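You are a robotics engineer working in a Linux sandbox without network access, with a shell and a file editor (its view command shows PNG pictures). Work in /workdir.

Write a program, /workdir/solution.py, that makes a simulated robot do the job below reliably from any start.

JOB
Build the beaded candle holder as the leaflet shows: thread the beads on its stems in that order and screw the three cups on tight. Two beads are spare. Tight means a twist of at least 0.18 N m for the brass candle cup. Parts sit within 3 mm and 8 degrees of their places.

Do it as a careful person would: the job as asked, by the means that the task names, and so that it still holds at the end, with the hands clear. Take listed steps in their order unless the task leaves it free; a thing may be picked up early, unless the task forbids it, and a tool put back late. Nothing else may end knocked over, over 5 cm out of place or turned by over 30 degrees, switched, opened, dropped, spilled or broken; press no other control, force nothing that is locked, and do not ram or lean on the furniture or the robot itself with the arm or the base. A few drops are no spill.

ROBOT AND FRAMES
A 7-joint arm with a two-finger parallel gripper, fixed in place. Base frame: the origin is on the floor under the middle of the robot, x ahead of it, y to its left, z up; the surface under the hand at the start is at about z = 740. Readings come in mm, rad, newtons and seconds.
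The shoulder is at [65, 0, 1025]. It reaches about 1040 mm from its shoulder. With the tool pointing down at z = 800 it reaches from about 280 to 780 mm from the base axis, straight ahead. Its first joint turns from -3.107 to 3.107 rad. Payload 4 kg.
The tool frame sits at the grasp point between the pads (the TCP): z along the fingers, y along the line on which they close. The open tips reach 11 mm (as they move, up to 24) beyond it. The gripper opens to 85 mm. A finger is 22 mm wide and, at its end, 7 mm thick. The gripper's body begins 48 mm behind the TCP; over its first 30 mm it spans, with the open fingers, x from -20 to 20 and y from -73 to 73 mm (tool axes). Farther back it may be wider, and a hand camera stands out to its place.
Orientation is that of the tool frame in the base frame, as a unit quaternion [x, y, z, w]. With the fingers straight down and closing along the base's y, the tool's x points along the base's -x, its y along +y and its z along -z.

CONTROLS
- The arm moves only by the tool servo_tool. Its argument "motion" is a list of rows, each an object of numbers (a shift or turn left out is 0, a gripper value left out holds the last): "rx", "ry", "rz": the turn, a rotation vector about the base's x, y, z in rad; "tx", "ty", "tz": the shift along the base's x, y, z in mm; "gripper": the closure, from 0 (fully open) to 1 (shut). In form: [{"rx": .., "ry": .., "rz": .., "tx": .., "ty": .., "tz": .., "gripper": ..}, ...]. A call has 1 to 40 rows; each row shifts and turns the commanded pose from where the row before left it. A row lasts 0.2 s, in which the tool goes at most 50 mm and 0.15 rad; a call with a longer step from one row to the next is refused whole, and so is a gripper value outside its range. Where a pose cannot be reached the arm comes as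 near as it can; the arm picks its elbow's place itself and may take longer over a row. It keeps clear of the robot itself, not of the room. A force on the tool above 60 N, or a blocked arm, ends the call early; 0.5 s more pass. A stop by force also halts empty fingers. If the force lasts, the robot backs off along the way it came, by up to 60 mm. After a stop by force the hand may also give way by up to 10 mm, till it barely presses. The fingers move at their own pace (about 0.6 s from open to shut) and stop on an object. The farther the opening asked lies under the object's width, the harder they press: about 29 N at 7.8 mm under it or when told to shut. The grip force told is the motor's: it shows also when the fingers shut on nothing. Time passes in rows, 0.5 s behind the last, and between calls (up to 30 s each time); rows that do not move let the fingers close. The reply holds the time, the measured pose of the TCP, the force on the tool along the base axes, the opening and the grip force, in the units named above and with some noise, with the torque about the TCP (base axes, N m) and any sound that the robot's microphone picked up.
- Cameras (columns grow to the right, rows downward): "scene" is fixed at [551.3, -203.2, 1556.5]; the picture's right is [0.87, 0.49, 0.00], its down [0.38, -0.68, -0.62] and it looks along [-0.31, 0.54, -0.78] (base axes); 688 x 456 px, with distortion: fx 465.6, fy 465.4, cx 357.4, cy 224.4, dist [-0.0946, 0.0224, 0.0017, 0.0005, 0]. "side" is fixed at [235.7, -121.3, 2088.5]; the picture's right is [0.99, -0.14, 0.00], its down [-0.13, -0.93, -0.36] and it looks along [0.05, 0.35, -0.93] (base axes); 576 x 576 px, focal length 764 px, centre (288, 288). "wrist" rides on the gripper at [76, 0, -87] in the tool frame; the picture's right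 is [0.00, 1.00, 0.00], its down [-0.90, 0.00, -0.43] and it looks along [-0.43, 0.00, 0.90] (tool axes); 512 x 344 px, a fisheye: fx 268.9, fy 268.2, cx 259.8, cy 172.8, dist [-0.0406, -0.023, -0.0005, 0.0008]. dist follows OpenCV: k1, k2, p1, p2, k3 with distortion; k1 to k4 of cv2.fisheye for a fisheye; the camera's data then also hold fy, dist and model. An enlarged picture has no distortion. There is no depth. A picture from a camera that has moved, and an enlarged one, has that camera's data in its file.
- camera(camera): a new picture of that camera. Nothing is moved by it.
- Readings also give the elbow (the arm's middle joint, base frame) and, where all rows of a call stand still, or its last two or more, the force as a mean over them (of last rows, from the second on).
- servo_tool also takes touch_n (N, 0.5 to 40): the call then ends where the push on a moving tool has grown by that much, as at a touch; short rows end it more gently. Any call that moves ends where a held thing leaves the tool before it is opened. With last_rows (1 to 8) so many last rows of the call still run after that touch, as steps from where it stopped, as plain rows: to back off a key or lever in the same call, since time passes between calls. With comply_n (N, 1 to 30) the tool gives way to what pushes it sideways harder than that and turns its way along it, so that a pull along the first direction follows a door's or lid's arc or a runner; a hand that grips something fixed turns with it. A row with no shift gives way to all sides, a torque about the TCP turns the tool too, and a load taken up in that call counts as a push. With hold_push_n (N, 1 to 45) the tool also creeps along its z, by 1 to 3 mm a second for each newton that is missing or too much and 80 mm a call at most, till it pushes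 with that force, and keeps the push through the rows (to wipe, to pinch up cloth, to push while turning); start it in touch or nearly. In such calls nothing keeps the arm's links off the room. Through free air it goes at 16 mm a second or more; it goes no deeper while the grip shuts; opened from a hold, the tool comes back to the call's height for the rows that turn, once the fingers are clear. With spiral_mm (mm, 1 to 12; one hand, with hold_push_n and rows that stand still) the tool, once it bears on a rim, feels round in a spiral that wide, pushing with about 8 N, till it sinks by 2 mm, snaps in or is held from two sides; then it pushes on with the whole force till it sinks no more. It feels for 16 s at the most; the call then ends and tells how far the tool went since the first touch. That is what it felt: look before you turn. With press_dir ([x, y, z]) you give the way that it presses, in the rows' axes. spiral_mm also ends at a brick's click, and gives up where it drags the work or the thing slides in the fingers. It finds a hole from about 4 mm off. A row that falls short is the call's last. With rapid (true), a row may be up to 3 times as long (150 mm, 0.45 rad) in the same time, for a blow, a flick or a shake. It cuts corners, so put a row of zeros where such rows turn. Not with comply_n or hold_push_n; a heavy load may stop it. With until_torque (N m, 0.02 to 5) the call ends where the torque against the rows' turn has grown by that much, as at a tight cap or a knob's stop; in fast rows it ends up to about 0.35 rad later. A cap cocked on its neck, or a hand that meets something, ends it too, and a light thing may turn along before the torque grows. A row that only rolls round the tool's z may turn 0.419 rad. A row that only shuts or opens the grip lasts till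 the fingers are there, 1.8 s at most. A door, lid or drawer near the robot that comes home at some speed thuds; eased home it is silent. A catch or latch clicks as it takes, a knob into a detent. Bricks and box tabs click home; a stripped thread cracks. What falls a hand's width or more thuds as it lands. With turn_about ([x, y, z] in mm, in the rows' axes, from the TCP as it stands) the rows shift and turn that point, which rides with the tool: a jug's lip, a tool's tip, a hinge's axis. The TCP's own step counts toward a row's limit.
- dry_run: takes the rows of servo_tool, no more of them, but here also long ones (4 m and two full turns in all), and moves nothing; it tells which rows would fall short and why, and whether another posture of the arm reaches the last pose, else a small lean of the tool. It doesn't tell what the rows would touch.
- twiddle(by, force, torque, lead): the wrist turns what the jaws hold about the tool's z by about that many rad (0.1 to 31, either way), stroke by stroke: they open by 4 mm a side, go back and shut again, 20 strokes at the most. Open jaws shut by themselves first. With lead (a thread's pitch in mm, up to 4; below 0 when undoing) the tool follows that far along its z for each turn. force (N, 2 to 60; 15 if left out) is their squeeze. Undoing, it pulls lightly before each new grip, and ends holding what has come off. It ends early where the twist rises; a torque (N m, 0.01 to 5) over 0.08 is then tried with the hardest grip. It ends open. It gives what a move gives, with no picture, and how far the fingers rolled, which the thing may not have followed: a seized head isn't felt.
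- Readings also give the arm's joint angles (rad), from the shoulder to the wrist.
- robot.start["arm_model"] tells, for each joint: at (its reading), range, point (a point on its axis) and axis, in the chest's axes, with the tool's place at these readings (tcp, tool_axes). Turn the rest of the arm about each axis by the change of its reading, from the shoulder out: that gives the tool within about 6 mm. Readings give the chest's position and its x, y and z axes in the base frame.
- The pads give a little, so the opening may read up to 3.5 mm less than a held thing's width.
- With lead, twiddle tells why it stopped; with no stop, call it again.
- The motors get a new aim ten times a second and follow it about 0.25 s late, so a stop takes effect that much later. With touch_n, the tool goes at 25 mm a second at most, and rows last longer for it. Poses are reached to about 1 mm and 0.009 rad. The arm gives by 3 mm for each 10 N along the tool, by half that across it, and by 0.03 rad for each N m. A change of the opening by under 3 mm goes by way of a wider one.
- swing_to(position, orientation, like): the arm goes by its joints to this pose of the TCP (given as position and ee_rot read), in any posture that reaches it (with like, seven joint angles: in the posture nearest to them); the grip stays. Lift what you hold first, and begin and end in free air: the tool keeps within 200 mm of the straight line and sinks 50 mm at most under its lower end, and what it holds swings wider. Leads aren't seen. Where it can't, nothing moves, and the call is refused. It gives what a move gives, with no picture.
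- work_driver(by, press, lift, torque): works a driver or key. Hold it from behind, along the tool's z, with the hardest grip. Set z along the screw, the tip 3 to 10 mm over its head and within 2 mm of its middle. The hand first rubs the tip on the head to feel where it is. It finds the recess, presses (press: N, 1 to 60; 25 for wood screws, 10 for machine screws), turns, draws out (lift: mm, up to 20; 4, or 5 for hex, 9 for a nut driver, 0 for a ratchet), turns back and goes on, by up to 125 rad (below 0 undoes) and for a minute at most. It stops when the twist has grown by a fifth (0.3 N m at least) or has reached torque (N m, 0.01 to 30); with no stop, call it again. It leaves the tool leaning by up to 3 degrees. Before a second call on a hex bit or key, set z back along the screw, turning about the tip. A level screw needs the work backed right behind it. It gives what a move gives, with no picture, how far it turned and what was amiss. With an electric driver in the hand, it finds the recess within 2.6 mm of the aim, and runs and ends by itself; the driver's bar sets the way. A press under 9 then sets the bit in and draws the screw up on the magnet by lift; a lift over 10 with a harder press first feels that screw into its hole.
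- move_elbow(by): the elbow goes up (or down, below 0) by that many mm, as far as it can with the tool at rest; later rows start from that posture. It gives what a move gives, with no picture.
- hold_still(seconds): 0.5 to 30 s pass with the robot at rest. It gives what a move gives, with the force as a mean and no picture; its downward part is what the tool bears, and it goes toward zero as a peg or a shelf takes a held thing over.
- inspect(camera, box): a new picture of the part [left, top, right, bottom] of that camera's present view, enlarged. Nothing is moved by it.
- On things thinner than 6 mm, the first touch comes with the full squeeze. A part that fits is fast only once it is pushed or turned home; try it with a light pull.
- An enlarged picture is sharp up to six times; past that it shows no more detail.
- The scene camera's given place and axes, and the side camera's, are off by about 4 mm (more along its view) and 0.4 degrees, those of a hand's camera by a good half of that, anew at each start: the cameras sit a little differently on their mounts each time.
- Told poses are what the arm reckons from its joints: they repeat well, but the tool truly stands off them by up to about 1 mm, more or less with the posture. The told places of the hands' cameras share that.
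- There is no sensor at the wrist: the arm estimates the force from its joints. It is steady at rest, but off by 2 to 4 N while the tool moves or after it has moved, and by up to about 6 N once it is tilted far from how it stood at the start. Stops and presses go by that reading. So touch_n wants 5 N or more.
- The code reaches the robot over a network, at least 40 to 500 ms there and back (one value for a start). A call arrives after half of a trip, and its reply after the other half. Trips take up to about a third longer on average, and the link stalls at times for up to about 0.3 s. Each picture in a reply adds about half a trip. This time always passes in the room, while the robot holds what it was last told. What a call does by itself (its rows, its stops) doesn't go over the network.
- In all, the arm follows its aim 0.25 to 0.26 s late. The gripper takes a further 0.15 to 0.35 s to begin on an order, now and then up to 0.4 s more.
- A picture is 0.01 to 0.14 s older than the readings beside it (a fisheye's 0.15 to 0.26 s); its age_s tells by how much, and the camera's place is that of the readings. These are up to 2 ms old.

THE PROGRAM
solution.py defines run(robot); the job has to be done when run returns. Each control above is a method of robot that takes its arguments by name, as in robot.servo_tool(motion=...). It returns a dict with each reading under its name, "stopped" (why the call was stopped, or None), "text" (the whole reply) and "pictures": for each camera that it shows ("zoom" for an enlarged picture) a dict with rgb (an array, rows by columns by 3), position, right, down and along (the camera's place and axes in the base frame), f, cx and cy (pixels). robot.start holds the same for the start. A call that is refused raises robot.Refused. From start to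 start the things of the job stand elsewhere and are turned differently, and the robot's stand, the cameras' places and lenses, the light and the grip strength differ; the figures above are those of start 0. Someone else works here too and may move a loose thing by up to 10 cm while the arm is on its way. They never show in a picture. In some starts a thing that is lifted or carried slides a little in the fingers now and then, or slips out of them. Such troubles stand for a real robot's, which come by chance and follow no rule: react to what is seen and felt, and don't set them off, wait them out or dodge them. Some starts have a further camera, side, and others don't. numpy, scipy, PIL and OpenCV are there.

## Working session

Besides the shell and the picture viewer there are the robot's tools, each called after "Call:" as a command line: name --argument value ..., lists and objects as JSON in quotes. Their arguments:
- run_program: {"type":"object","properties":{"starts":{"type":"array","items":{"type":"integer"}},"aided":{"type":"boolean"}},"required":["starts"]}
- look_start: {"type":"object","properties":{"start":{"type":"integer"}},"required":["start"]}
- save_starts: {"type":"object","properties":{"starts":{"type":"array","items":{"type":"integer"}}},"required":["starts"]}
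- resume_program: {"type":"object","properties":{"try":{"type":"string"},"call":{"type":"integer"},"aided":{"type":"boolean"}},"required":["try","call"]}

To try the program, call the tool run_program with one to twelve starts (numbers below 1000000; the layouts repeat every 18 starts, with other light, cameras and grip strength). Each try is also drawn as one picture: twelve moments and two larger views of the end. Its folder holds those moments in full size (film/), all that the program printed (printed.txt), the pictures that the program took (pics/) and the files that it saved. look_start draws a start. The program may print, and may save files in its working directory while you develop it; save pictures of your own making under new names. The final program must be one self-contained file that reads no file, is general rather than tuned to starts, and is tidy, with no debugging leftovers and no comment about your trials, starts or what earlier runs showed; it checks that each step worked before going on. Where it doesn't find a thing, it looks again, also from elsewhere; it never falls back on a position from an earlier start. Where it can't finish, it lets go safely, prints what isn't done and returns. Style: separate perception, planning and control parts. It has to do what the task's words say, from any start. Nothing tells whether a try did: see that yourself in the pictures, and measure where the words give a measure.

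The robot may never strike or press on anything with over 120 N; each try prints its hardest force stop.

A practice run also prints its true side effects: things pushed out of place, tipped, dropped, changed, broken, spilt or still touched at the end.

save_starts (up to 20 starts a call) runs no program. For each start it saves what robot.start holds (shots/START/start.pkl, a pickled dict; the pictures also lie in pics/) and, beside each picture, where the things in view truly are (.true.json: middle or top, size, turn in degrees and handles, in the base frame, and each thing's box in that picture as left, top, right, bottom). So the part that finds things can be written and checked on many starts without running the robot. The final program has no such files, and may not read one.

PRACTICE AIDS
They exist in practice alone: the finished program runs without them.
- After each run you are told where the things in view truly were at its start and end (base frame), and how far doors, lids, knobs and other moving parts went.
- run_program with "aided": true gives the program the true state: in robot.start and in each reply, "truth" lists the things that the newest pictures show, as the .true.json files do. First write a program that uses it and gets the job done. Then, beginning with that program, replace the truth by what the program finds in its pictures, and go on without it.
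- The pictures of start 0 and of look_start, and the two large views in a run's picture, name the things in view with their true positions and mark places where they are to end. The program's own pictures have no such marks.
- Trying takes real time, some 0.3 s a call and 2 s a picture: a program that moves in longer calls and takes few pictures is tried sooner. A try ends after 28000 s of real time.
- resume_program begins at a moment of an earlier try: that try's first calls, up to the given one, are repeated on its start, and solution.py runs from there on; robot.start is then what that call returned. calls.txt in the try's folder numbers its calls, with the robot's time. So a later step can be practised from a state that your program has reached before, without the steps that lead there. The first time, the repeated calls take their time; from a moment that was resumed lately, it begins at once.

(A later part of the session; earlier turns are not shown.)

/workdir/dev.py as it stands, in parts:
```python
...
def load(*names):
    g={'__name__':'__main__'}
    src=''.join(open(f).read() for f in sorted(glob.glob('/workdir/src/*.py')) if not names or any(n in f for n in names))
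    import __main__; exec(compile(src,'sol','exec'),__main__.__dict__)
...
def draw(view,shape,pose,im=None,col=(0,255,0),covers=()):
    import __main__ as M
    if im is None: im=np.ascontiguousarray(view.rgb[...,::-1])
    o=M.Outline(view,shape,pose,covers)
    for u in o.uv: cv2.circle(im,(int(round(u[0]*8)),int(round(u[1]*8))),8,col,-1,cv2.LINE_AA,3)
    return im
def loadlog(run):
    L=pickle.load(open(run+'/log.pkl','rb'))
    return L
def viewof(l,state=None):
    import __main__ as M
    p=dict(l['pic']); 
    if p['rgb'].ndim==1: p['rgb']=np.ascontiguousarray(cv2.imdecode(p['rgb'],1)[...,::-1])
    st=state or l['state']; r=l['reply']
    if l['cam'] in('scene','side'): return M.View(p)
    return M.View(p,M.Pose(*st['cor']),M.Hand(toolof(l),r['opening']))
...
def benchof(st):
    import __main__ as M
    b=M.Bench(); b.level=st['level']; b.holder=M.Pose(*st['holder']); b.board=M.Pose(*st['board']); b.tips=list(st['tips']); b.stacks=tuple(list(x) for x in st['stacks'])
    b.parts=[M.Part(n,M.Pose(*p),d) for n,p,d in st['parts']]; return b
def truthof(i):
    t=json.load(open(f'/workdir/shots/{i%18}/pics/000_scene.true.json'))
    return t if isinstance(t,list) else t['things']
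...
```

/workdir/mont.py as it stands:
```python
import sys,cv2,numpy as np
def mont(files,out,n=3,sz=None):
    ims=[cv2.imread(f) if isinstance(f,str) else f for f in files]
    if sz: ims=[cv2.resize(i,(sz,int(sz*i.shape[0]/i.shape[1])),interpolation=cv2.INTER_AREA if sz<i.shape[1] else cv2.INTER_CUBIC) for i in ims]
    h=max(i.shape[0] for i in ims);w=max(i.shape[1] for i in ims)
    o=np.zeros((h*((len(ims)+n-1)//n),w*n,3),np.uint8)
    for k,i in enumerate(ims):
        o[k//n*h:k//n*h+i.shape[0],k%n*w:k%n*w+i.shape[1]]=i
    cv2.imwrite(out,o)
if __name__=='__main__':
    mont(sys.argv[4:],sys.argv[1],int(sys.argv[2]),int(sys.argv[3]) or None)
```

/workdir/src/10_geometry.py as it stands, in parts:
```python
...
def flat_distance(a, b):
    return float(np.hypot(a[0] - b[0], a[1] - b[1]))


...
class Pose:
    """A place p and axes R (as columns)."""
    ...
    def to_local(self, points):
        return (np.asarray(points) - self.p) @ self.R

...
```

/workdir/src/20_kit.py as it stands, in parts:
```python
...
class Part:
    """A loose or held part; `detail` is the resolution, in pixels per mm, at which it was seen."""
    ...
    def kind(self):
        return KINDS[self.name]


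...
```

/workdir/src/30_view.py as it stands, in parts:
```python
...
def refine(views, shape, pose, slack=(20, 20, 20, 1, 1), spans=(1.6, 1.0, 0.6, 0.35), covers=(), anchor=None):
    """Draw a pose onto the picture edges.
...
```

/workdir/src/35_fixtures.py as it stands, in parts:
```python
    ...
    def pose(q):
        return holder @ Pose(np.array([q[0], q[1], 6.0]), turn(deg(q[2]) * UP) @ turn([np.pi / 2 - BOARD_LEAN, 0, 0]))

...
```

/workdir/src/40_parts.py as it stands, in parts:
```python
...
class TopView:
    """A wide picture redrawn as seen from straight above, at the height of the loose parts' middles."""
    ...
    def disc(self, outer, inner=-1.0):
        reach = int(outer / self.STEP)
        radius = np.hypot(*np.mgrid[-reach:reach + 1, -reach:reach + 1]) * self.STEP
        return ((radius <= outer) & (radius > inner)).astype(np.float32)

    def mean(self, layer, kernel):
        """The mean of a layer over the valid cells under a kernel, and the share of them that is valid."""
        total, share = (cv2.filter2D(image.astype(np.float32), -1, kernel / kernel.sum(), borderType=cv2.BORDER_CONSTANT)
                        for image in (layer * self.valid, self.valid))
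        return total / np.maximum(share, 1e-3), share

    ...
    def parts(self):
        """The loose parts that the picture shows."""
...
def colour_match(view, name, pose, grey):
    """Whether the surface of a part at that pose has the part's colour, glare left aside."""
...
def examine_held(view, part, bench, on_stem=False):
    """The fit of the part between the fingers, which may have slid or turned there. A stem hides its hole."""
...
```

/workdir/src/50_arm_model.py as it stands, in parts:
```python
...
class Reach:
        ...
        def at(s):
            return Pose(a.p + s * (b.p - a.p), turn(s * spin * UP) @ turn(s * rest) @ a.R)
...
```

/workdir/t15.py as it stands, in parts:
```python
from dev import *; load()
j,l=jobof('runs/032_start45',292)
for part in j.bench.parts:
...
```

```bash
cd /workdir && cat src/80_job.py
```

```text
# ======================================================================================
# The job
# ======================================================================================

class Job:
    """Builds the holder part by part, and looks again after anything unexpected."""
    ATTEMPTS = 14
    CLOSE_DETAIL = 5.0
    CATCH_TURN = 2.5 * np.pi
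    STUCK_GAP = 9.0

    def __init__(self, robot):
        self.arm, self.bench = Arm(robot), Bench()
        self.planner = Planner(self.arm.reach, self.bench, self.arm.mount.p)
        self.held, self.calibrated = None, False
        self.turned, self.tight = [self.CATCH_TURN] * 3, set()

    def travel(self, goal, opening=None):
        arm = self.arm
        path = self.planner.route(arm.command, goal, max(arm.opening, opening or 0), self.held)
        if path is None:
            raise Trouble("there is no free way")
        arm.go(*path, opening=opening, rest=1)
        arm.raise_elbow()

    def visit(self, poses):
        """Go to the first of the poses that can be reached. Returns whether there was one."""
        for pose in itertools.islice(poses, 3):
            try:
                self.travel(pose)
                return True
            except Trouble as trouble:
                print('   visit failed',trouble)
                continue
        return False

    def untwist(self):
        """Go up into free air, and swing the arm back into its plain posture there."""
        arm = self.arm
        lookout = self.planner.lookout(arm.reach.bearing(arm.pose.p), 470, 380)
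        self.visit([lookout])
        print('   untwist',arm.reply['joint angles'])
        if arm.pose.p[2] > self.bench.level + 300:
            arm.unwind(lookout)

    # ---- Taking stock ----

    def holder_sightings(self):
        """Places of the holder and the leaflet's board as seen from high above, led by the room's camera."""
        arm, planner = self.arm, self.planner
        room = arm.look_at_room()
        leads = [(score, pose) for score, pose in holder_candidates(room, np.zeros(2), 900, 6) if score > 0.4]
        bearings = [arm.reach.bearing(pose.p) for _, pose in leads[:1]]
        bearings += list(arm.reach.bearing(arm.pose.p) + np.radians([0, -35, -70, 35, 70]))
        for bearing, (radius, tilt) in itertools.product(bearings, [(480, 15), (560, 5)]):
            lookout = planner.lookout(bearing, radius, 350, deg(tilt))
            if not arm.unwound:
                arm.unwind(lookout)
            if not self.visit([lookout]):
                continue
            view, ranking = arm.look(), []
            for score, pose in holder_candidates(view, planner.lookout(bearing, 600, 0).p, 420, 3):
                backing = max((other for other, lead in leads if flat_distance(lead.p, pose.p) < 25), default=0.0)
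                if score + backing > 0.55:
                    board, match = find_board([room, view], Pose(np.r_[pose.p[:2], TABLE], pose.R))
                    print('holder %.2f %.2f %.2f'%(score,backing,match),pose.p)
                    ranking.append((score + backing + 2 * match if match > 0.45 else 0.0, pose, board))
            rank, holder, board = max(ranking, key=lambda entry: entry[0], default=(0.0, None, None))
            if rank > 1.7:
                yield holder, board
            room = arm.look_at_room()

    def sight_tip(self, stem, swivel, tilt):
        """Look at a stem's top from one side. Returns the view and the tip's place in it, or None."""
        arm, guess, capped = self.arm, self.bench.tips[stem], "cup" in self.bench.stacks[stem]
        pose = Pose(guess + UP * (80 if capped else 55), tool_axes(arm.reach.bearing(guess) + deg(swivel), deg(tilt)))
        if not (self.planner.is_free(pose, arm.opening) and self.visit([pose])):
            return None
        view = arm.look_closely(guess, 42 if capped else 22)
        fit = fit_capped_tip(view, guess, 14, self.bench.grey) if capped else fit_tip(view, guess, 12)
        print('sight',stem,swivel,tilt,fit.pose.p-guess,'%.2f'%fit.support)
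        return (view, fit.pose.p) if fit.support > 0.45 else None

    def true_up_camera(self):
        """Find how the hand camera sits on its mount, from looks at the middle stem's tip from several sides."""
        bench, sightings = self.bench, []
        for count, (swivel, tilt) in enumerate([(0, 0), (-70, 0), (-75, 28), (0, -12), (70, 0), (75, 28),
                                                (35, 10), (-35, 10), (-100, 10), (100, 10)]):
            if count >= 6 and len(sightings) >= 5:
                break
            sightings += filter(None, [self.sight_tip(1, swivel, tilt)])
            if sightings:
                bench.set_holder(Pose(np.median([seen for _, seen in sightings], axis=0), bench.holder.R))
        if found := calibrate(sightings, bench.tips[1][2]):
            self.arm.correction, middle = found
            print('cal',self.arm.correction.p,np.degrees(Rotation.from_matrix(self.arm.correction.R).as_rotvec()),middle)
            bench.set_holder(Pose(middle, bench.holder.R))
            self.calibrated = True

    def locate_tip(self, stem):
        """A stem's tip as two looks from different sides agree on it, or None."""
        places = []
        for _, seen in filter(None, (self.sight_tip(stem, swivel, 0) for swivel in (0, -50, 50, 100, -100))):
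            for other in places:
                if flat_distance(seen, other) < 2:
                    return (seen + other) / 2
            places.append(seen)
        return None

    def measure_stems(self):
        """Measure the holder where it is thought to stand. Returns whether it is there."""
        tips = {}
        for stem in (1, 0, 2):
            if (tip := self.locate_tip(stem)) is not None:
                tips[stem] = tip
        pose = holder_pose(tips)
        if pose:
            print('stems',pose.p-self.bench.holder.p,'%.2f'%np.degrees(azimuth_of(pose.R[:,0])-azimuth_of(self.bench.holder.R[:,0])),list(tips))
            self.bench.set_holder(pose)
        return pose is not None

    def find_holder(self):
        if self.calibrated and self.measure_stems():
            return
        for holder, self.bench.board in self.holder_sightings():
            self.bench.set_holder(holder)
            if not self.calibrated:
                self.true_up_camera()
            if self.calibrated and self.measure_stems():
                return
        raise Trouble("the holder is not to be seen", final=True)

    def glance(self):
        """Take a wide picture and bring the list of loose parts up to date."""
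        top = TopView(self.arm.look(), self.bench, self.held)
        update_parts(self.bench, top)
        self.bench.grey = 0.8 * self.bench.grey + 0.2 * top.grey
        self.bench.note_spots(top.bare_spots())

    def look_at(self, point, distance, swivel=0):
        views = self.planner.views_of(point, distance, (swivel, 0, 60, -60), (10, 0, 22, 35, 48, -12), self.arm.opening, self.held)
        if self.visit(views):
            self.glance()

    def survey(self, sweep=0):
        """Look over the whole work area; each further sweep looks from other places."""
        distance, swivel, alongs = [(340, 0, (-390, -130, 130, 390)),
                                    (300, 40, (-480, -240, 0, 240, 480)),
                                    (260, -50, (-500, -300, -100, 100, 300, 500))][sweep % 3]
        for along, across in [(along, -150) for along in alongs] + [(along, 110) for along in alongs[::-1]]:
            self.look_at(self.bench.holder.to_world([along, across, 0]), distance, swivel)
        print('survey',sorted((p.name,round(p.votes.get(p.name,0),1)) for p in self.bench.parts))

    # ---- Picking and putting down ----

    def choose(self, name, stem):
        """The part of that kind that is easiest to take, with its grasp."""
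        for sweep in range(1, 5):
            options = []
            for part in self.bench.parts:
                if part.name == name and part.failures < 3 * sweep and (grasp := self.planner.grasp(part, stem)):
                    doubt = 6 * max(0.0, 0.6 - part.votes[name])
                    options.append((grasp.cost + doubt + 2 * part.failures, len(options), part, grasp))
            if options:
                return min(options)[2:]
            if sweep < 4:
                self.survey(sweep)
        raise Trouble(f"no {name} part is in sight and within reach", final=True)

    def approach(self, part, grasp, stem):
        """Hover over a part and measure it. Returns the grasp to take."""
        arm, bench, name = self.arm, self.bench, part.name
        for _ in range(3):
            self.travel(grasp.hover, grasp.opening)
            self.glance()
            if part not in bench.parts or part.name != name:
                self.look_at(part.pose.p, 280)
                raise Trouble(f"the {name} part is no longer where it was")
            pose = examine_loose(arm.look_closely(part.pose.p, part.kind.ball + 13), part, bench)
            if pose is None:
                raise Trouble(f"the {name} part is not clearly seen")
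            part.pose, part.detail = pose, self.CLOSE_DETAIL
            grasp = self.planner.grasp(part, stem, arm.pose)
            if grasp is None:
                raise Trouble(f"the fingers find no room at the {name} part")
            if arm.miss(grasp.hover) < 22:
                break
        self.travel(grasp.hover, grasp.opening)
        return grasp

    def take(self, part, grasp):
        arm = self.arm
        print('   grasp cost %.1f tilt %.0f swivel %.0f'%(grasp.cost,np.degrees(angle_between(grasp.pose.axis,-UP)),np.degrees(arm.reach.facing(grasp.pose)-arm.reach.bearing(grasp.pose.p))))
        if arm.feel_toward(grasp.pose, 5.0):
            if arm.miss(grasp.pose) > 7:
                arm.go(grasp.hover)
                raise Trouble(f"a finger met something beside the {part.name} part")
            arm.go(arm.pose.shifted(3 * UP))
        arm.grip(0.0)
        print('   grip',arm.opening,arm.reply['grasp_force'],arm.pose.p-grasp.pose.p)
        if abs(arm.opening - grasp.width) > 4:
            arm.grip(grasp.opening)
            arm.go(grasp.hover)
            raise Trouble(f"the fingers missed the {part.name} part")
        self.bench.parts.remove(part)
        inside = upended(part.name, arm.pose.inverse() @ part.pose)
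        self.held = Part(part.name, Pose(inside.p * [1, 0, 1], inside.R))
        arm.go(arm.command.shifted(UP * 40), pace=20, rest=1)
        self.measure_held()

    def pick(self, name, stem):
        part, grasp = self.choose(name, stem)
        try:
            self.take(part, self.approach(part, grasp, stem))
        except Trouble:
            part.failures += 1
            raise

    def measure_held(self, view=None, on_stem=False):
        """Bring the held part's pose in the fingers up to date. Returns whether it was clearly seen."""
        arm, held = self.arm, self.held
        self.check_grip()
        view = view or arm.look_closely(arm.pose.to_world(held.pose.p), held.kind.ball + 7)
        fit = examine_held(view, held, self.bench, on_stem)
        inside = upended(held.name, arm.pose.inverse() @ fit.pose)
        print('   held',inside.p,inside.axis,'moved %.1f %.0fdeg sup %.2f hole %.2f share %.2f'%(np.linalg.norm(inside.p-self.held.pose.p),np.degrees(angle_between(inside.axis,self.held.pose.axis)),fit.support,fit.hole,fit.share))
        seen = fit.support > 0.42 and abs(inside.p[1]) < 4
        if seen:
            held.pose = inside
        return seen

    def check_grip(self):
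        if self.arm.opening < 7:
            raise Trouble(f"the {self.held.name} part has slipped out")

    def put_down(self):
        """Stand the held part on a bare spot of the table, so that it can be taken anew."""
        arm, bench, held = self.arm, self.bench, self.held
        for _ in range(3):
            pose = self.planner.landing(held, arm.pose)
            if pose is None:
                self.survey(held.failures)
                raise Trouble("there is no room to put the part down")
            if arm.miss(pose.shifted(UP * 50)) < 15:
                break
            self.travel(pose.shifted(UP * 50))
            self.glance()
            self.measure_held()
        self.travel(pose.shifted(UP * 50))
        arm.feel_toward(pose.shifted(UP * 6), 5.0) or arm.feel_toward(pose.shifted(UP * -3), 1.5)
        print('   put down',arm.pose.p-pose.p)
        self.check_grip()
        bench.parts.append(Part(held.name, arm.pose @ held.pose, 1.0, {held.name: 1.0}))
        self.let_go(16)
        arm.go(arm.command.shifted(-50 * arm.command.axis), pace=20)

    def let_go(self, spread):
        self.arm.grip(max(self.arm.opening, self.held.kind.width) + spread)
        self.held = None

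    # ---- Work at the stems ----

    def line_up(self, stem):
        """Hold the part beside a stem's tip and measure both. Returns the way down, or None if there is none."""
        arm, bench, held = self.arm, self.bench, self.held
        for _ in range(4):
            plan = self.planner.threading(held, stem)
            if plan is None:
                return None
            self.travel(plan.viewing(arm.mount.p))
            before, tip = held.pose, bench.tips[stem]
            view = arm.look_closely([tip - UP * 8, arm.pose.to_world(held.pose.p)], held.kind.ball + 4)
            if not self.measure_held(view):
                raise Trouble(f"the {held.name} part is not clearly seen in the fingers")
            if angle_between(before.axis, held.pose.axis) < deg(5) and np.linalg.norm(before.p - held.pose.p) < 4:
                fit = fit_tip(view, tip, 5, [(held.kind.shape, arm.pose @ held.pose)], slack=1.5)
                print('   tip',fit.pose.p-tip,'sup %.2f share %.2f'%(fit.support,fit.share),'tilt %.0f depth %.0f'%(np.degrees(angle_between(plan.axes[:,2],-UP)),plan.depth))
                if fit.support < 0.45:
                    raise Trouble("the stem's tip is not clearly seen")
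                bench.tips[stem] = np.r_[(tip + fit.pose.p)[:2] / 2, tip[2]]
                return Threading(swing(plan.axes @ held.pose.axis, UP) @ plan.axes, held, fit.pose.p, plan.depth)
        raise Trouble(f"the {held.name} part keeps sliding in the fingers")

    def insert(self, plan):
        """Bring the held part down over the stem, and make sure that the stem is in its hole."""
        arm, held = self.arm, self.held
        entry, enough = min(plan.depth, CUP_LEAD_IN + 2), CUP_LEAD_IN - 1.5 if held.name == "cup" else plan.depth - 2
        arm.go(plan.at(-14), plan.at(-3), pace=15, rest=1)
        for force in (7.0, 11.0, 14.0):
            touched = plan.depth_at(arm.pose) < entry - 1 and arm.feel_toward(plan.at(entry), 2.5, force)
            if not touched and plan.depth > entry:
                arm.feel_toward(plan.at(plan.depth), 5.0, force + 2)
            if not 1.3 < plan.depth_at(arm.pose) < enough:
                break
        self.measure_held(on_stem=True)
        pose = arm.pose @ held.pose
        depth = plan.tip[2] - pose.p[2] + held.kind.shape.height / 2
        print('   inserted depth %.1f of %.1f'%(depth,plan.depth),(pose.p-plan.tip)[:2],'lean %.1f'%np.degrees(angle_between(pose.axis,UP)),arm.reply['wrist_force'])
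        askew = angle_between(pose.axis, UP) > deg(16) and depth < held.kind.shape.height
        if depth < 5 or flat_distance(pose.p, plan.tip) > 4.5 or askew:
            raise Trouble(f"the stem missed the hole of the {held.name} part")

    def catch_thread(self, tip):
        """Give the held cup its first turns. A hand that is off the stem's axis would drag the holder along."""
        arm = self.arm
        if angle_between(arm.pose.axis, -UP) > deg(1.2) or np.hypot(*self.held.pose.p[:2]) > 1.3:
            print('   recentre')
            arm.grip(self.held.kind.width + 12)
            arm.follow([Pose(np.r_[tip[:2], arm.command.p[2]], swing(arm.command.axis, -UP) @ arm.command.R)], rest=1)
        arm.spin(self.CATCH_TURN)

    def leave_stem(self):
        """Rise straight off a stem that stands between or just under the fingers."""
        arm = self.arm
        for tip, _ in itertools.product(self.bench.tips, range(3)):
            if flat_distance(tip, arm.pose.p) < 40 and arm.pose.p[2] < tip[2] + 60:
                arm.follow([Pose(np.r_[arm.command.p[:2], tip[2] + 66], arm.command.R)], pace=20)

    def gap_under(self, stem, sides):
        """How far above its seat the last part of a stack sits, or None if it is not to be seen there."""
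        arm, bench = self.arm, self.bench
        tip, ball, gaps = bench.tips[stem], KINDS[bench.stacks[stem][-1]].ball, []
        poses = [Pose(tip + UP * 66, tool_axes(arm.reach.bearing(tip) + deg(swivel), deg(tilt)))
                 for swivel, tilt in ((0, 0), (-60, 0), (60, 0), (-110, 10), (110, 10), (25, 15))]
        for pose in sorted(filter(self.planner.is_free, poses), key=arm.miss)[:sides]:
            if self.visit([pose]):
                gap = examine_stack(arm.look_closely([bench.seat(stem).p, tip], ball + 4), stem, bench)
                gaps += [] if gap is None else [gap]
                if gaps and abs(gaps[-1]) < 6:
                    break
        return min(gaps, key=abs, default=None)

    def ease_down(self, name, stem, gap):
        """Take a part that hangs above a stack, and draw it down as far as the hand may go."""
        arm, bench, kind = self.arm, self.bench, KINDS[name]
        inside = Pose(UP * (Hand.tip(kind.width) - 10 + kind.hold), turn([np.pi, 0, 0]))
        plan = self.planner.threading(Part(name, inside), stem)
        depth = bench.tips[stem][2] - bench.stack_top(stem) - gap
        if plan and depth < plan.depth and self.visit([plan.at(-45)]):
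            arm.grip(kind.width + 14)
            if not arm.feel_toward(plan.at(depth), 5.0):
                arm.grip(0.0)
                arm.feel_toward(plan.at(plan.depth), 2.5, 8.0)
                arm.grip(kind.width + 14)
            self.leave_stem()

    def finds_stray(self, name):
        """Whether a part of that kind lies on the table that was not there before."""
        known = list(self.bench.parts)
        self.survey()
        return any(part.name == name and part.votes[name] > 0.5 and part not in known for part in self.bench.parts)

    def settle(self, name, stem, threaded):
        """Whether a part that left the fingers at a stem now rests on its stack. If so, it is noted there."""
        stack, drift = self.bench.stacks[stem], flat_distance(self.arm.pose.p, self.bench.tips[stem])
        stack.append(name)
        self.leave_stem()
        gap = None if threaded and name == "cup" and drift > 2.5 else self.gap_under(stem, 2)
        if gap is None:
            if threaded:
                self.find_holder()
            gap = self.gap_under(stem, 4)
        if gap is not None and gap > self.STUCK_GAP:
            print('   STUCK',gap)
            self.ease_down(stack.pop(), stem, gap)
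            stack.append(name)
            if (self.gap_under(stem, 5) or 0.0) > self.STUCK_GAP:
                raise Trouble(f"the {stack.pop()} part hangs high on its stem", final=True)
        print('  settled',name,stem,gap,'t',self.arm.reply['time'])
        if gap is None and (not threaded or self.finds_stray(name)):
            stack.pop()
            return False
        return True

    def recover(self, stem):
        """Get clear after a mishap. Returns whether the held part was lost close to the stem."""
        arm = self.arm
        arm.pause()
        place = arm.pose.p
        self.leave_stem()
        if self.held is None:
            return False
        if arm.opening > 7:
            self.held.failures += 1
            return False
        self.let_go(14)
        self.look_at(np.r_[place[:2], self.bench.level], 330)
        return flat_distance(place, self.bench.tips[stem]) < 60

    def mount(self, name, stem):
        """Get a part of that kind onto a stem."""
        for _ in range(self.ATTEMPTS):
            threaded = False
            try:
                if self.arm.is_twisted():
                    self.untwist()
                if self.held is None:
                    self.pick(name, stem)
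                stalled = self.held.failures >= 3
                plan = None if stalled else self.line_up(stem)
                if plan is None:
                    self.put_down()
                    if stalled:
                        self.find_holder()
                    continue
                self.insert(plan)
                if name == "cup":
                    self.catch_thread(plan.tip)
                self.let_go(14)
                threaded = True
            except Trouble as trouble:
                print('  TROUBLE',trouble)
                if trouble.final:
                    raise
                if not self.recover(stem):
                    continue
            if self.settle(name, stem, threaded):
                return
        raise Trouble(f"the {name} part does not go on its stem")

    def screw_down(self, stem):
        """Run a cup down its thread by the dish and wrench it. Returns the twist reached, or 0 if it jammed early."""
        arm, grasp = self.arm, self.planner.dish_grasp(stem)
        self.travel(grasp.hover, grasp.opening)
        if arm.feel_toward(grasp.pose, 5.0):
            raise Trouble("a finger met the cup")
        for _ in range(3):
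            rolled, rose = arm.spin(4 * np.pi)
            self.turned[stem] += rolled
            if rose:
                break
        twist = arm.wrench(TIGHT + 0.12)
        print('   twist %.2f turned %.1f'%(twist,self.turned[stem]))
        if twist > TIGHT and self.turned[stem] < 0.7 * THREAD_TURN:
            self.turned[stem] += arm.spin(-self.turned[stem])[0]
            arm.grip(grasp.opening)
            return 0.0
        return twist

    def tighten(self, stem):
        for _ in range(5):
            with contextlib.suppress(Trouble):
                if self.screw_down(stem) > TIGHT + 0.04:
                    self.tight.add(stem)
            self.leave_stem()
            self.find_holder()
            if stem in self.tight:
                return

    # ---- The whole ----

    def build(self):
        self.find_holder()
        self.survey()
        for step, stem in itertools.product(STEPS, (0, 2, 1)):
            if step[stem]:
                print('==',step[stem],stem,'call',self.arm.robot.n)
                self.mount(step[stem], stem)
            if step[stem] == "cup":
                self.tighten(stem)

    def withdraw(self):
        """Put down what is still held, and take the hand well clear of the work."""
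        arm = self.arm
        for _ in range(4):
            self.leave_stem()
            if self.held and arm.opening > 7:
                with contextlib.suppress(Trouble):
                    self.put_down()
        bearing = arm.reach.bearing(arm.pose.p)
        self.visit(self.planner.lookout(bearing, radius, 320) for radius in (430, 480, 530))

    def left_to_do(self):
        lines = []
        for stem, side in enumerate(("left", "middle", "right")):
            missing = [step[stem] for step in STEPS if step[stem]][len(self.bench.stacks[stem]):]
            if missing:
                lines.append(f"the {side} stem lacks: {', '.join(missing)}")
            elif stem not in self.tight:
                lines.append(f"the {side} cup is not known to be tight")
        return lines


def run(robot):
    job = Job(robot)
    try:
        job.build()
    except Trouble as trouble:
        print(f"Cannot go on: {trouble}.")
    job.withdraw()
    left = job.left_to_do()
    print(f"Not done: {'; '.join(left)}." if left else "The candle holder is built and its cups are tight.")
```

```bash
cd /workdir && cat > t16.py <<'E'
from dev import *; load()
from mont import mont
ims=[]
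for run,idx in (('runs/032_start41',(56,57)),('runs/032_start45',(50,51,56)),('runs/032_start51',(104,105,106,107,108,109,110))):
    L=loadlog(run)
    for i in idx:
        l=L[i]; v=viewof(l); st=l['state']; b=benchof(st); b.grey=st['grey']
        im=np.ascontiguousarray(v.rgb[...,::-1])
        if st['held'] and l['cam']=='zoom':
            h=Part(st['held'][0],Pose(*st['held'][1]))
            f=examine_held(v,h,b)
            g=refine([v],h.kind.shape,v.hand.pose@h.pose)
            print(run,i,h.name,'fit sup %.2f hole %.2f share %.2f'%(f.support,f.hole,f.share),'| plain refine %.2f %.2f %.2f'%(g.support,g.hole,g.share),colour_match(v,h.name,g.pose,b.grey),b.grey)
            draw(v,h.kind.shape,f.pose if f.support else g.pose,im,(0,255,0) if f.support else (0,0,255))
        cv2.putText(im,f'{run[-2:]} {i}',(4,20),0,.7,(255,0,255),2); ims.append(im)
mont(ims,'v/a.png',4,400)
E
python3 t16.py
```

```text
runs/032_start41 56 white fit sup 0.00 hole 0.00 share 0.00 | plain refine 0.62 0.22 0.96 False [0.07 0.07]
runs/032_start41 57 white fit sup 0.00 hole 0.00 share 0.00 | plain refine 0.66 0.28 0.95 False [0.07 0.07]
runs/032_start45 50 white fit sup 0.70 hole 0.46 share 0.91 | plain refine 0.70 0.46 0.91 True [0.04 0.06]
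runs/032_start45 51 white fit sup 0.00 hole 0.00 share 0.00 | plain refine 0.66 0.18 0.92 False [0.04 0.06]
runs/032_start51 104 red fit sup 0.58 hole 0.00 share 0.45 | plain refine 0.51 0.04 0.85 True [0.04 0.06]
runs/032_start51 106 red fit sup 0.70 hole 0.58 share 0.85 | plain refine 0.26 0.00 0.62 True [0.03 0.06]
runs/032_start51 108 red fit sup 0.54 hole 0.08 share 0.84 | plain refine 0.54 0.08 0.84 True [0.03 0.05]
runs/032_start51 110 red fit sup 0.44 hole 0.03 share 0.86 | plain refine 0.45 0.25 0.87 True [0.03 0.05]
```

View /workdir/v/a.png

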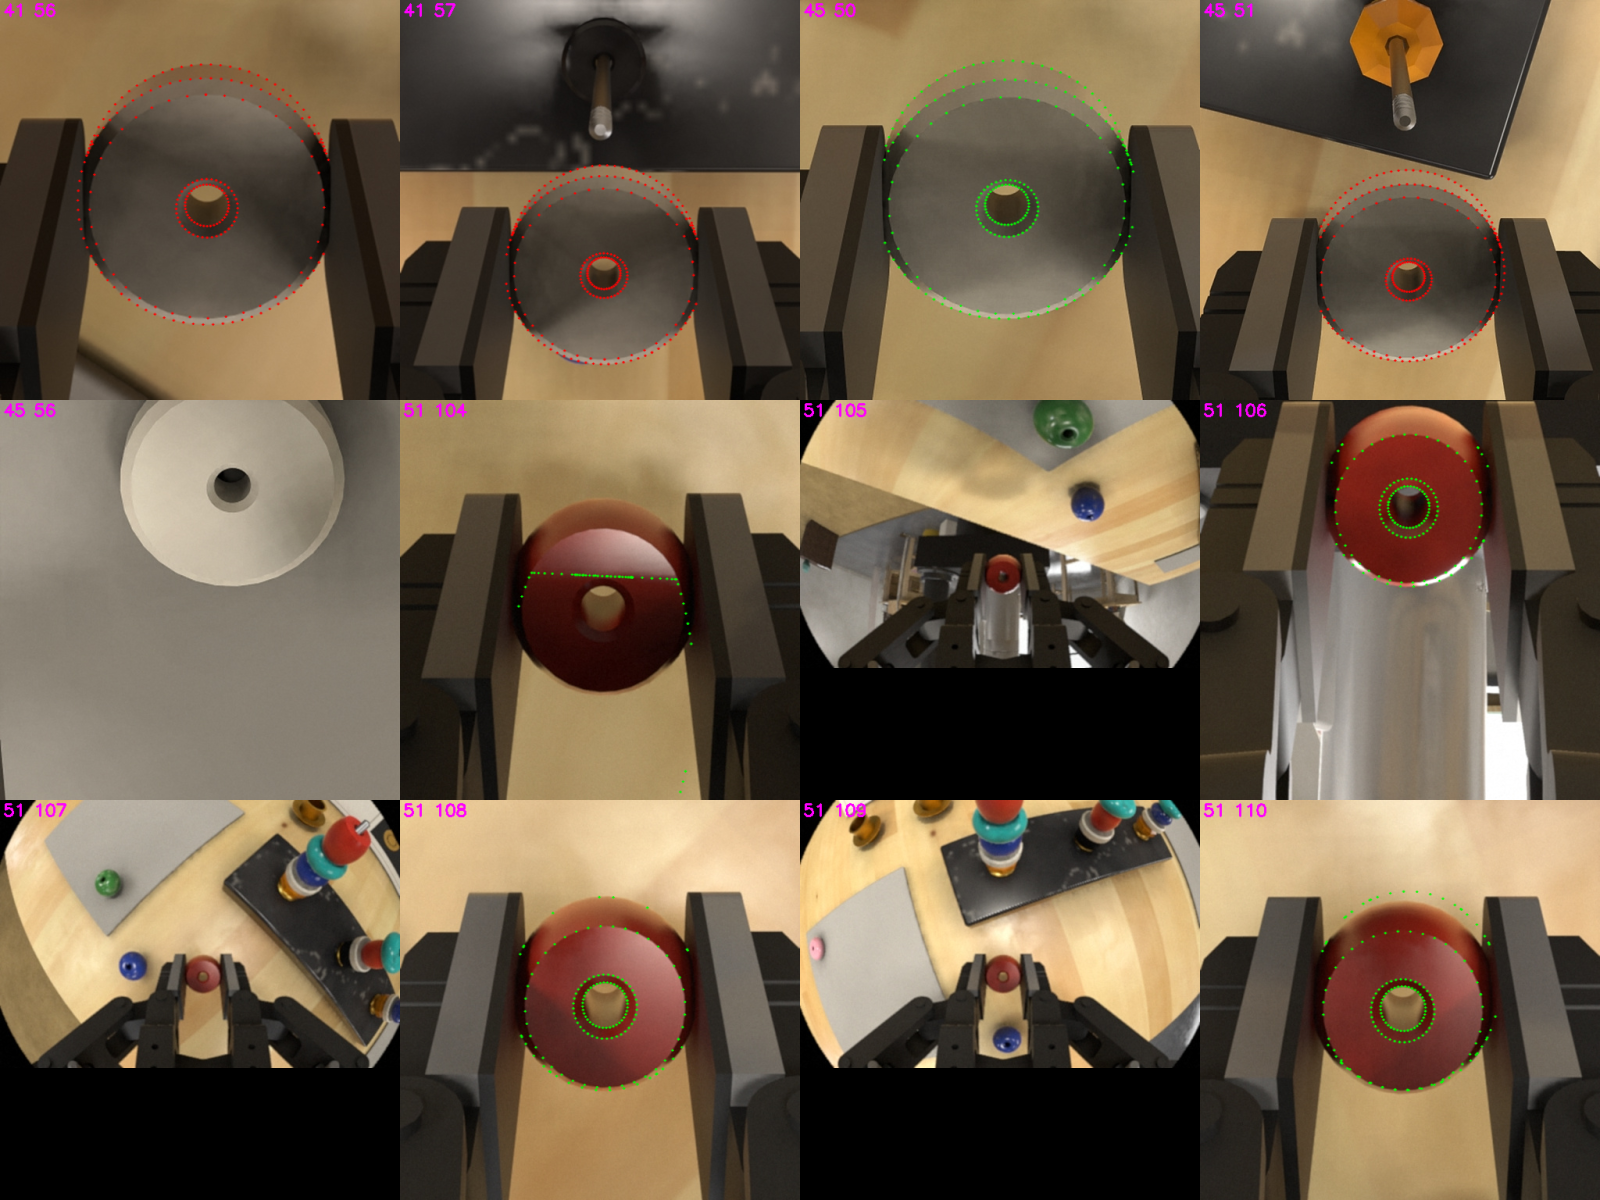

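```bash
cd /workdir && for r in runs/030_* runs/032_*; do echo $r; grep -m14 -E "^sight|agreeing|^cal" $r/log.txt | awk '/^cal/{print; exit} {print}'; done; cat ed.py
```

```text
runs/030_start21
cal [1.10 0.09 2.59] [ 0.01  0.03 -0.02] [569.72 349.71 899.98]
runs/030_start29
cal [-1.09  1.60 -2.55] [-0.05 -0.02  0.00] [367.01 438.95 900.01]
runs/030_start32
cal [0.16 0.72 0.33] [-0.02 -0.00  0.04] [296.48 508.64 900.00]
runs/032_start38
sight 1 0 0 [ 0.01  0.00 -0.00] 0.72
sight 1 -70 0 [ 0.31 -3.22 -0.00] 0.64
sight 1 -75 28 [-0.45 -0.75  0.00] 0.69
sight 1 0 -12 [ 0.21  2.45 -0.00] 0.68
sight 1 70 0 [-2.12  2.43  0.00] 0.77
sight 1 75 28 [-2.33  0.88  0.00] 0.75
   agreeing [0.78 2.57 0.73 0.81 0.65 0.20]
cal [0.27 1.91 0.22] [-0.04  0.01 -0.03] [570.02 200.63 900.00]
runs/032_start40
sight 1 0 0 [-0.95  1.08  0.00] 0.72
sight 1 -70 0 [-0.10  0.03  0.00] 0.74
sight 1 -75 28 [-1.28  0.36  0.00] 0.62
sight 1 70 0 [-3.55  6.48 -0.00] 0.47
sight 1 75 28 [ 1.75 -0.50  0.00] 0.63
   agreeing [ 1.86  0.44  0.64 22.46  0.83]
cal [-0.40  0.70  9.08] [-0.01 -0.01  0.02] [438.28 508.04 900.00]
runs/032_start41
sight 1 0 0 [ 2.01  1.18 -0.00] 0.72
sight 1 -70 0 [ 1.90 -0.95 -0.00] 0.63
sight 1 -75 28 [-0.35  0.03  0.00] 0.60
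sight 1 0 -12 [-0.35  0.76 -0.00] 0.68
sight 1 70 0 [-1.82 -0.43  0.00] 0.48
sight 1 75 28 [-0.99 -1.34  0.00] 0.65
   agreeing [0.61 1.47 0.68 0.69 0.95 0.17]
cal [0.77 1.19 4.85] [-0.01  0.03 -0.05] [368.34 438.11 899.97]
runs/032_start42
sight 1 0 0 [ 2.79  2.17 -0.00] 0.73
sight 1 -70 0 [-0.72 -1.19  0.00] 0.57
sight 1 -75 28 [-0.89 -0.05  0.00] 0.65
sight 1 0 -12 [ 0.93  0.27 -0.00] 0.70
sight 1 70 0 [0.47 0.79 0.00] 0.73
sight 1 75 28 [-0.16  0.54  0.00] 0.66
   agreeing [1.88 0.86 0.55 0.20 1.15 0.14]
cal [-0.49  0.62  1.99] [-0.01 -0.03  0.05] [569.27 149.77 899.99]
runs/032_start45
sight 1 0 0 [-0.76 -0.04  0.00] 0.76
sight 1 -70 0 [ 0.19 -1.53 -0.00] 0.59
sight 1 -75 28 [-0.93 -0.63  0.00] 0.67
sight 1 0 -12 [-0.28  1.35  0.00] 0.77
sight 1 70 0 [-1.43  1.12  0.00] 0.70
sight 1 75 28 [-0.84 -0.31  0.00] 0.72
   agreeing [0.72 0.74 0.42 1.36 0.55 0.31]
cal [-0.33  1.10  3.35] [-0.02 -0.02  0.02] [367.18 509.12 899.97]
runs/032_start51
sight 1 0 0 [ 2.23  1.06 -0.00] 0.69
sight 1 -70 0 [ 0.31 -0.38  0.00] 0.72
sight 1 -75 28 [-0.18  0.05  0.00] 0.69
sight 1 0 -12 [ 0.07  0.47 -0.00] 0.73
sight 1 70 0 [-0.20  0.94  0.00] 0.60
sight 1 75 28 [-0.26  0.70  0.00] 0.71
   agreeing [1.31 1.23 0.41 0.58 0.72 0.08]
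cal [-0.30  0.29 -0.32] [-0.01 -0.01 -0.02] [367.87 438.10 900.00]
def edit(p,*pairs):
    s=open(p).read()
    for a,b in pairs:
        if isinstance(a,tuple):
            i=s.index(a[0]); k=s.index(a[1],i) if a[1] else len(s); s=s[:i]+b+s[k:]
        else:
            assert s.count(a)==1,(p,a,s.count(a)); s=s.replace(a,b)
    open(p,'w').write(s)
```

```bash
cd /workdir && cat > t17.py <<'E'
from dev import *; load()
import re
# black scores: true vs ghost
for run in sorted(glob.glob('runs/030_*')+glob.glob('runs/032_*')):
    n=int(re.search(r'start(\d+)',run).group(1)); T=truthof(n)
    if run.endswith('21'): print(T[0])
    L=loadlog(run); out=[]
    for l in L[:45]:
        st=l['state']
        if l['cam']!='wrist' or not st or not st['holder'] or not st['board'] or any(st['stacks'][1]): continue
        b=benchof(st); v=viewof(l); held=st['held'] and Part(st['held'][0],Pose(*st['held'][1]))
        top=TopView(v,b,held)
        for p in top.parts():
            if p.name=='black':
                r=13; inner=top.at(top.mean(top.fits['black'],top.disc(r,3))[0],p.pose.p); o,a=top.mean(top.dark,top.disc(r+13,r+5))
                w=top.at(top.mean(top.wood,top.disc(r+13,r+5))[0],p.pose.p)
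                out.append((b.holder.to_local(p.pose.p)[:2].round().tolist(),'in %.2f out %.2f ar %.2f wood %.2f'%(inner,top.at(o,p.pose.p),top.at(a,p.pose.p),w)))
    print(run); [print('  ',*o) for o in out]
E
python3 t17.py
```

```text
{'name': 'orange bicone bead', 'centre': [480.0, 211.0, 751.0], 'size': [27.0, 27.0, 23.0], 'yaw': 18.0, 'tilt': 0, 'foot_top_z': [740.0, 763.0], 'box': [317, 244, 331, 258]}
runs/030_start21
   [-26.0, -211.0] in 0.58 out 0.00 ar 1.00 wood 1.00
   [-23.0, -210.0] in 0.75 out 0.00 ar 1.00 wood 1.00
   [-22.0, -211.0] in 0.75 out 0.21 ar 0.81 wood 0.77
   [-25.0, -211.0] in 0.82 out 0.00 ar 1.00 wood 0.84
runs/030_start29
   [-190.0, 6.0] in 0.95 out 0.05 ar 1.00 wood 0.33
   [-196.0, 3.0] in 0.93 out 0.10 ar 1.00 wood 0.00
   [-195.0, 2.0] in 0.93 out 0.14 ar 0.87 wood 0.00
   [-193.0, 3.0] in 0.96 out 0.00 ar 0.90 wood 0.12
   [-192.0, 3.0] in 1.00 out 0.13 ar 1.00 wood 0.25
runs/030_start32
   [-363.0, -31.0] in 0.94 out 0.00 ar 1.00 wood 0.25
   [-367.0, -35.0] in 0.92 out 0.07 ar 1.00 wood 0.43
   [-366.0, -32.0] in 0.95 out 0.07 ar 0.82 wood 0.28
   [-362.0, -33.0] in 0.99 out 0.13 ar 0.99 wood 0.00
runs/032_start38
   [-301.0, -88.0] in 0.96 out 0.00 ar 1.00 wood 0.00
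   [-304.0, -90.0] in 0.95 out 0.00 ar 0.76 wood 0.00
   [-302.0, -85.0] in 0.58 out 0.03 ar 1.00 wood 0.00
   [-301.0, -88.0] in 0.57 out 0.00 ar 1.00 wood 0.00
   [-304.0, -88.0] in 0.99 out 0.13 ar 1.00 wood 0.00
runs/032_start40
   [-341.0, -131.0] in 0.82 out 0.01 ar 1.00 wood 0.96
   [-343.0, -130.0] in 0.93 out 0.02 ar 1.00 wood 0.70
runs/032_start41
   [-237.0, -215.0] in 0.84 out 0.00 ar 1.00 wood 0.99
   [-238.0, -215.0] in 0.83 out 0.15 ar 1.00 wood 0.82
   [-234.0, -214.0] in 0.55 out 0.00 ar 0.98 wood 0.93
runs/032_start42
   [-467.0, -94.0] in 0.80 out 0.00 ar 1.00 wood 1.00
   [-467.0, -97.0] in 0.72 out 0.16 ar 1.00 wood 0.80
   [-466.0, -94.0] in 0.90 out 0.00 ar 0.99 wood 0.87
runs/032_start45
   [-322.0, -194.0] in 0.92 out 0.00 ar 1.00 wood 1.00
   [-322.0, -193.0] in 0.86 out 0.01 ar 1.00 wood 0.97
   [-320.0, -193.0] in 0.81 out 0.00 ar 0.99 wood 0.93
runs/032_start51
   [-439.0, -63.0] in 0.83 out 0.00 ar 1.00 wood 1.00
   [-438.0, -67.0] in 0.78 out 0.15 ar 1.00 wood 0.81
   [-436.0, -64.0] in 0.95 out 0.09 ar 0.99 wood 0.66
```

```bash
cd /workdir && cat > t17.py <<'E'
from dev import *; load()
import re
for run in sys.argv[1:]:
    n=int(re.search(r'start(\d+)',run).group(1)); T=truthof(n)
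    L=loadlog(run); out=[]; cnt=0
    for i,l in enumerate(L):
        st=l['state']
        if l['cam']!='wrist' or not st or not st['holder'] or not st['board'] or not st['cor'][0].any(): continue
        b=benchof(st); v=viewof(l); held=st['held'] and Part(st['held'][0],Pose(*st['held'][1]))
        top=TopView(v,b,held); cnt+=1
        for p in top.parts():
            if p.name=='cup': continue
            d=min([flat_distance(p.pose.p,t['centre']) for t in T if p.name in t['name']],default=999)
            if d>10:
                s=''
                if p.name=='black':
                    r=13; inner=top.at(top.mean(top.fits['black'],top.disc(r,3))[0],p.pose.p); o,a=top.mean(top.dark,top.disc(r+13,r+5))
                    s='in %.2f out %.2f ar %.2f'%(inner,top.at(o,p.pose.p),top.at(a,p.pose.p))
                out.append((i,p.name,'d %.0f'%d,b.holder.to_local(p.pose.p)[:2].round().tolist(),'detail %.2f vote %.2f'%(p.detail,p.votes[p.name]),s))
    print(run,cnt); [print('  ',*o) for o in out]
E
python3 t17.py runs/032_start{38,40,41} > /tmp/a.txt & python3 t17.py runs/032_start{42,45,51} > /tmp/b.txt; wait; cat /tmp/a.txt /tmp/b.txt | cut -c1-120 | head -120
```

```text
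runs/032_start38 28
   14 pink d 999 [-334.0, 13.0] detail 0.58 vote 0.45 
   15 green d 999 [-210.0, -112.0] detail 0.80 vote 0.58 
   16 green d 999 [-210.0, -113.0] detail 0.28 vote 0.25 
   20 pink d 999 [-337.0, 12.0] detail 0.45 vote 0.31 
   21 pink d 999 [-335.0, 10.0] detail 0.74 vote 0.46 
   34 pink d 999 [-333.0, 13.0] detail 1.41 vote 0.61 
   72 pink d 999 [-333.0, 13.0] detail 1.13 vote 0.61 
   84 pink d 999 [-330.0, 14.0] detail 0.48 vote 0.36 
   102 green d 999 [-211.0, -113.0] detail 0.89 vote 0.65 
   114 pink d 999 [-336.0, 12.0] detail 1.05 vote 0.17 
   120 green d 999 [-207.0, -113.0] detail 1.40 vote 0.64 
   145 pink d 999 [-338.0, 8.0] detail 0.36 vote 0.29 
runs/032_start40 30
   13 green d 999 [-207.0, 18.0] detail 0.41 vote 0.37 
   13 pink d 999 [-371.0, 80.0] detail 0.49 vote 0.40 
   14 orange d 11 [171.0, 85.0] detail 0.23 vote 0.20 
   14 white d 200 [-128.0, -131.0] detail 0.83 vote 0.47 
   15 white d 360 [405.0, -261.0] detail 0.31 vote 0.31 
   15 white d 211 [-178.0, -2.0] detail 0.28 vote 0.06 
   16 orange d 11 [101.0, 75.0] detail 0.24 vote 0.20 
   18 green d 999 [-208.0, 16.0] detail 0.24 vote 0.21 
   19 green d 999 [-207.0, 17.0] detail 0.72 vote 0.57 
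   19 pink d 999 [-372.0, 81.0] detail 0.41 vote 0.30 
   20 pink d 999 [-373.0, 83.0] detail 0.81 vote 0.55 
   27 red d 12 [364.0, 92.0] detail 0.42 vote 0.38 
   55 pink d 999 [-373.0, 83.0] detail 1.37 vote 0.57 
   86 green d 999 [-216.0, 13.0] detail 1.38 vote 0.63 
   98 red d 11 [-338.0, -53.0] detail 1.42 vote 0.66 
   98 green d 999 [-215.0, 12.0] detail 0.57 vote 0.49 
   118 green d 999 [-218.0, 11.0] detail 0.46 vote 0.37 
   124 green d 999 [-217.0, 11.0] detail 0.92 vote 0.66 
runs/032_start41 28
   14 pink d 999 [-335.0, 11.0] detail 0.60 vote 0.49 
   15 green d 999 [-211.0, -113.0] detail 0.79 vote 0.58 
   16 white d 105 [408.0, -261.0] detail 0.31 vote 0.31 
   16 green d 999 [-214.0, -113.0] detail 0.26 vote 0.23 
   16 white d 282 [-188.0, -132.0] detail 0.29 vote 0.07 
   20 pink d 999 [-336.0, 11.0] detail 0.44 vote 0.31 
   21 pink d 999 [-335.0, 10.0] detail 0.75 vote 0.48 
   28 pink d 999 [-331.0, 14.0] detail 0.58 vote 0.46 
   34 green d 999 [-206.0, -111.0] detail 0.75 vote 0.67 
   61 pink d 999 [-334.0, 12.0] detail 1.67 vote 0.21 
   124 green d 999 [-209.0, -113.0] detail 1.63 vote 0.57 
runs/032_start42 31
   14 pink d 999 [-336.0, 37.0] detail 0.54 vote 0.42 
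   15 white d 67 [-131.0, -130.0] detail 0.81 vote 0.69 
   15 green d 999 [-213.0, -92.0] detail 0.78 vote 0.55 
   16 white d 169 [404.0, -265.0] detail 0.31 vote 0.30 
   16 green d 999 [-215.0, -93.0] detail 0.27 vote 0.23 
   20 pink d 999 [-338.0, 35.0] detail 0.47 vote 0.34 
   21 pink d 999 [-338.0, 36.0] detail 0.78 vote 0.51 
   21 white d 397 [-470.0, -101.0] detail 0.49 vote 0.26 
   28 pink d 999 [-336.0, 35.0] detail 1.62 vote 0.37 
   34 pink d 999 [-333.0, 38.0] detail 0.41 vote 0.31 
   46 green d 999 [-216.0, -93.0] detail 1.59 vote 0.62 
   47 green d 999 [-213.0, -93.0] detail 0.88 vote 0.54 
   90 green d 999 [-216.0, -93.0] detail 0.93 vote 0.68 
   109 orange d 77 [73.0, 77.0] detail 0.82 vote 0.60 
   109 pink d 999 [-337.0, 34.0] detail 0.24 vote 0.17 
   110 orange d 78 [75.0, 79.0] detail 1.18 vote 0.50 
   146 green d 999 [-214.0, -93.0] detail 1.53 vote 0.59 
runs/032_start45 54
   14 pink d 999 [-334.0, 13.0] detail 0.59 vote 0.44 
   15 green d 999 [-210.0, -113.0] detail 0.80 vote 0.62 
   15 red d 13 [195.0, 87.0] detail 0.20 vote 0.11 
   16 white d 130 [399.0, -263.0] detail 0.31 vote 0.31 
   16 green d 999 [-213.0, -113.0] detail 0.27 vote 0.25 
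   20 pink d 999 [-340.0, 10.0] detail 0.44 vote 0.28 
   21 pink d 999 [-336.0, 13.0] detail 0.86 vote 0.55 
   28 pink d 999 [-336.0, 11.0] detail 1.71 vote 0.44 
   40 black d 587 [262.0, -255.0] detail 0.72 vote 0.14 in 1.00 out 0.45 ar 0.88
   46 white d 45 [307.0, -26.0] detail 1.40 vote 0.67 
   47 white d 68 [298.0, -6.0] detail 0.93 vote 0.69 
   48 pink d 999 [-340.0, 8.0] detail 0.38 vote 0.31 
   55 white d 64 [299.0, -10.0] detail 1.46 vote 0.66 
   57 white d 62 [302.0, -11.0] detail 1.26 vote 0.68 
   63 green d 999 [-211.0, -113.0] detail 1.42 vote 0.68 
   99 green d 999 [-212.0, -116.0] detail 0.86 vote 0.61 
   106 green d 999 [-210.0, -112.0] detail 0.86 vote 0.58 
   106 pink d 999 [-334.0, 14.0] detail 0.60 vote 0.48 
   110 red d 15 [169.0, 82.0] detail 0.28 vote 0.18 
   112 green d 999 [-213.0, -117.0] detail 0.29 vote 0.26 
   112 white d 120 [-41.0, 126.0] detail 0.93 vote 0.46 
   113 pink d 999 [-337.0, 12.0] detail 0.65 vote 0.46 
   115 green d 999 [-207.0, -113.0] detail 0.28 vote 0.24 
   115 pink d 999 [-333.0, 12.0] detail 0.38 vote 0.31 
   116 green d 999 [-210.0, -113.0] detail 0.92 vote 0.63 
   117 green d 999 [-213.0, -114.0] detail 0.79 vote 0.66 
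   117 pink d 999 [-339.0, 14.0] detail 0.31 vote 0.25 
   118 white d 77 [333.0, -258.0] detail 0.38 vote 0.07 
   119 red d 12 [175.0, 91.0] detail 0.32 vote 0.19 
   125 pink d 999 [-337.0, 13.0] detail 1.13 vote 0.56 
   127 pink d 999 [-334.0, 12.0] detail 0.59 vote 0.46 
   128 green d 999 [-210.0, -113.0] detail 0.80 vote 0.58 
   129 white d 130 [398.0, -263.0] detail 0.31 vote 0.31 
   129 green d 999 [-213.0, -113.0] detail 0.27 vote 0.25 
   133 pink d 999 [-339.0, 9.0] detail 0.44 vote 0.28 
   134 pink d 999 [-338.0, 12.0] detail 0.86 vote 0.54 
runs/032_start51 32
   14 pink d 999 [-335.0, 13.0] detail 0.59 vote 0.48 
   14 orange d 329 [-101.0, 132.0] detail 0.20 vote 0.04 
   15 green d 999 [-210.0, -113.0] detail 0.79 vote 0.58 
   16 white d 230 [412.0, -264.0] detail 0.30 vote 0.30 
   16 green d 999 [-211.0, -115.0] detail 0.27 vote 0.24 
   20 pink d 999 [-336.0, 10.0] detail 0.44 vote 0.32 
   21 pink d 999 [-335.0, 11.0] detail 0.75 vote 0.55 
   52 black d 645 [178.0, -253.0] detail 0.74 vote 0.13 in 0.95 out 0.43 ar 0.99
   58 black d 716 [251.0, -254.0] detail 0.79 vote 0.13 in 0.95 out 0.43 ar 0.95
   64 pink d 999 [-331.0, 19.0] detail 0.44 vote 0.38 
   105 green d 999 [-204.0, -115.0] detail 1.68 vote 0.61 
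   107 green d 999 [-212.0, -114.0] detail 0.89 vote 0.67 
   111 red d 321 [-111.0, -82.0] detail 1.25 vote 0.68 
   111 green d 999 [-211.0, -117.0] detail 0.89 vote 0.61 
   123 green d 999 [-210.0, -114.0] detail 1.55 vote 0.63 
```

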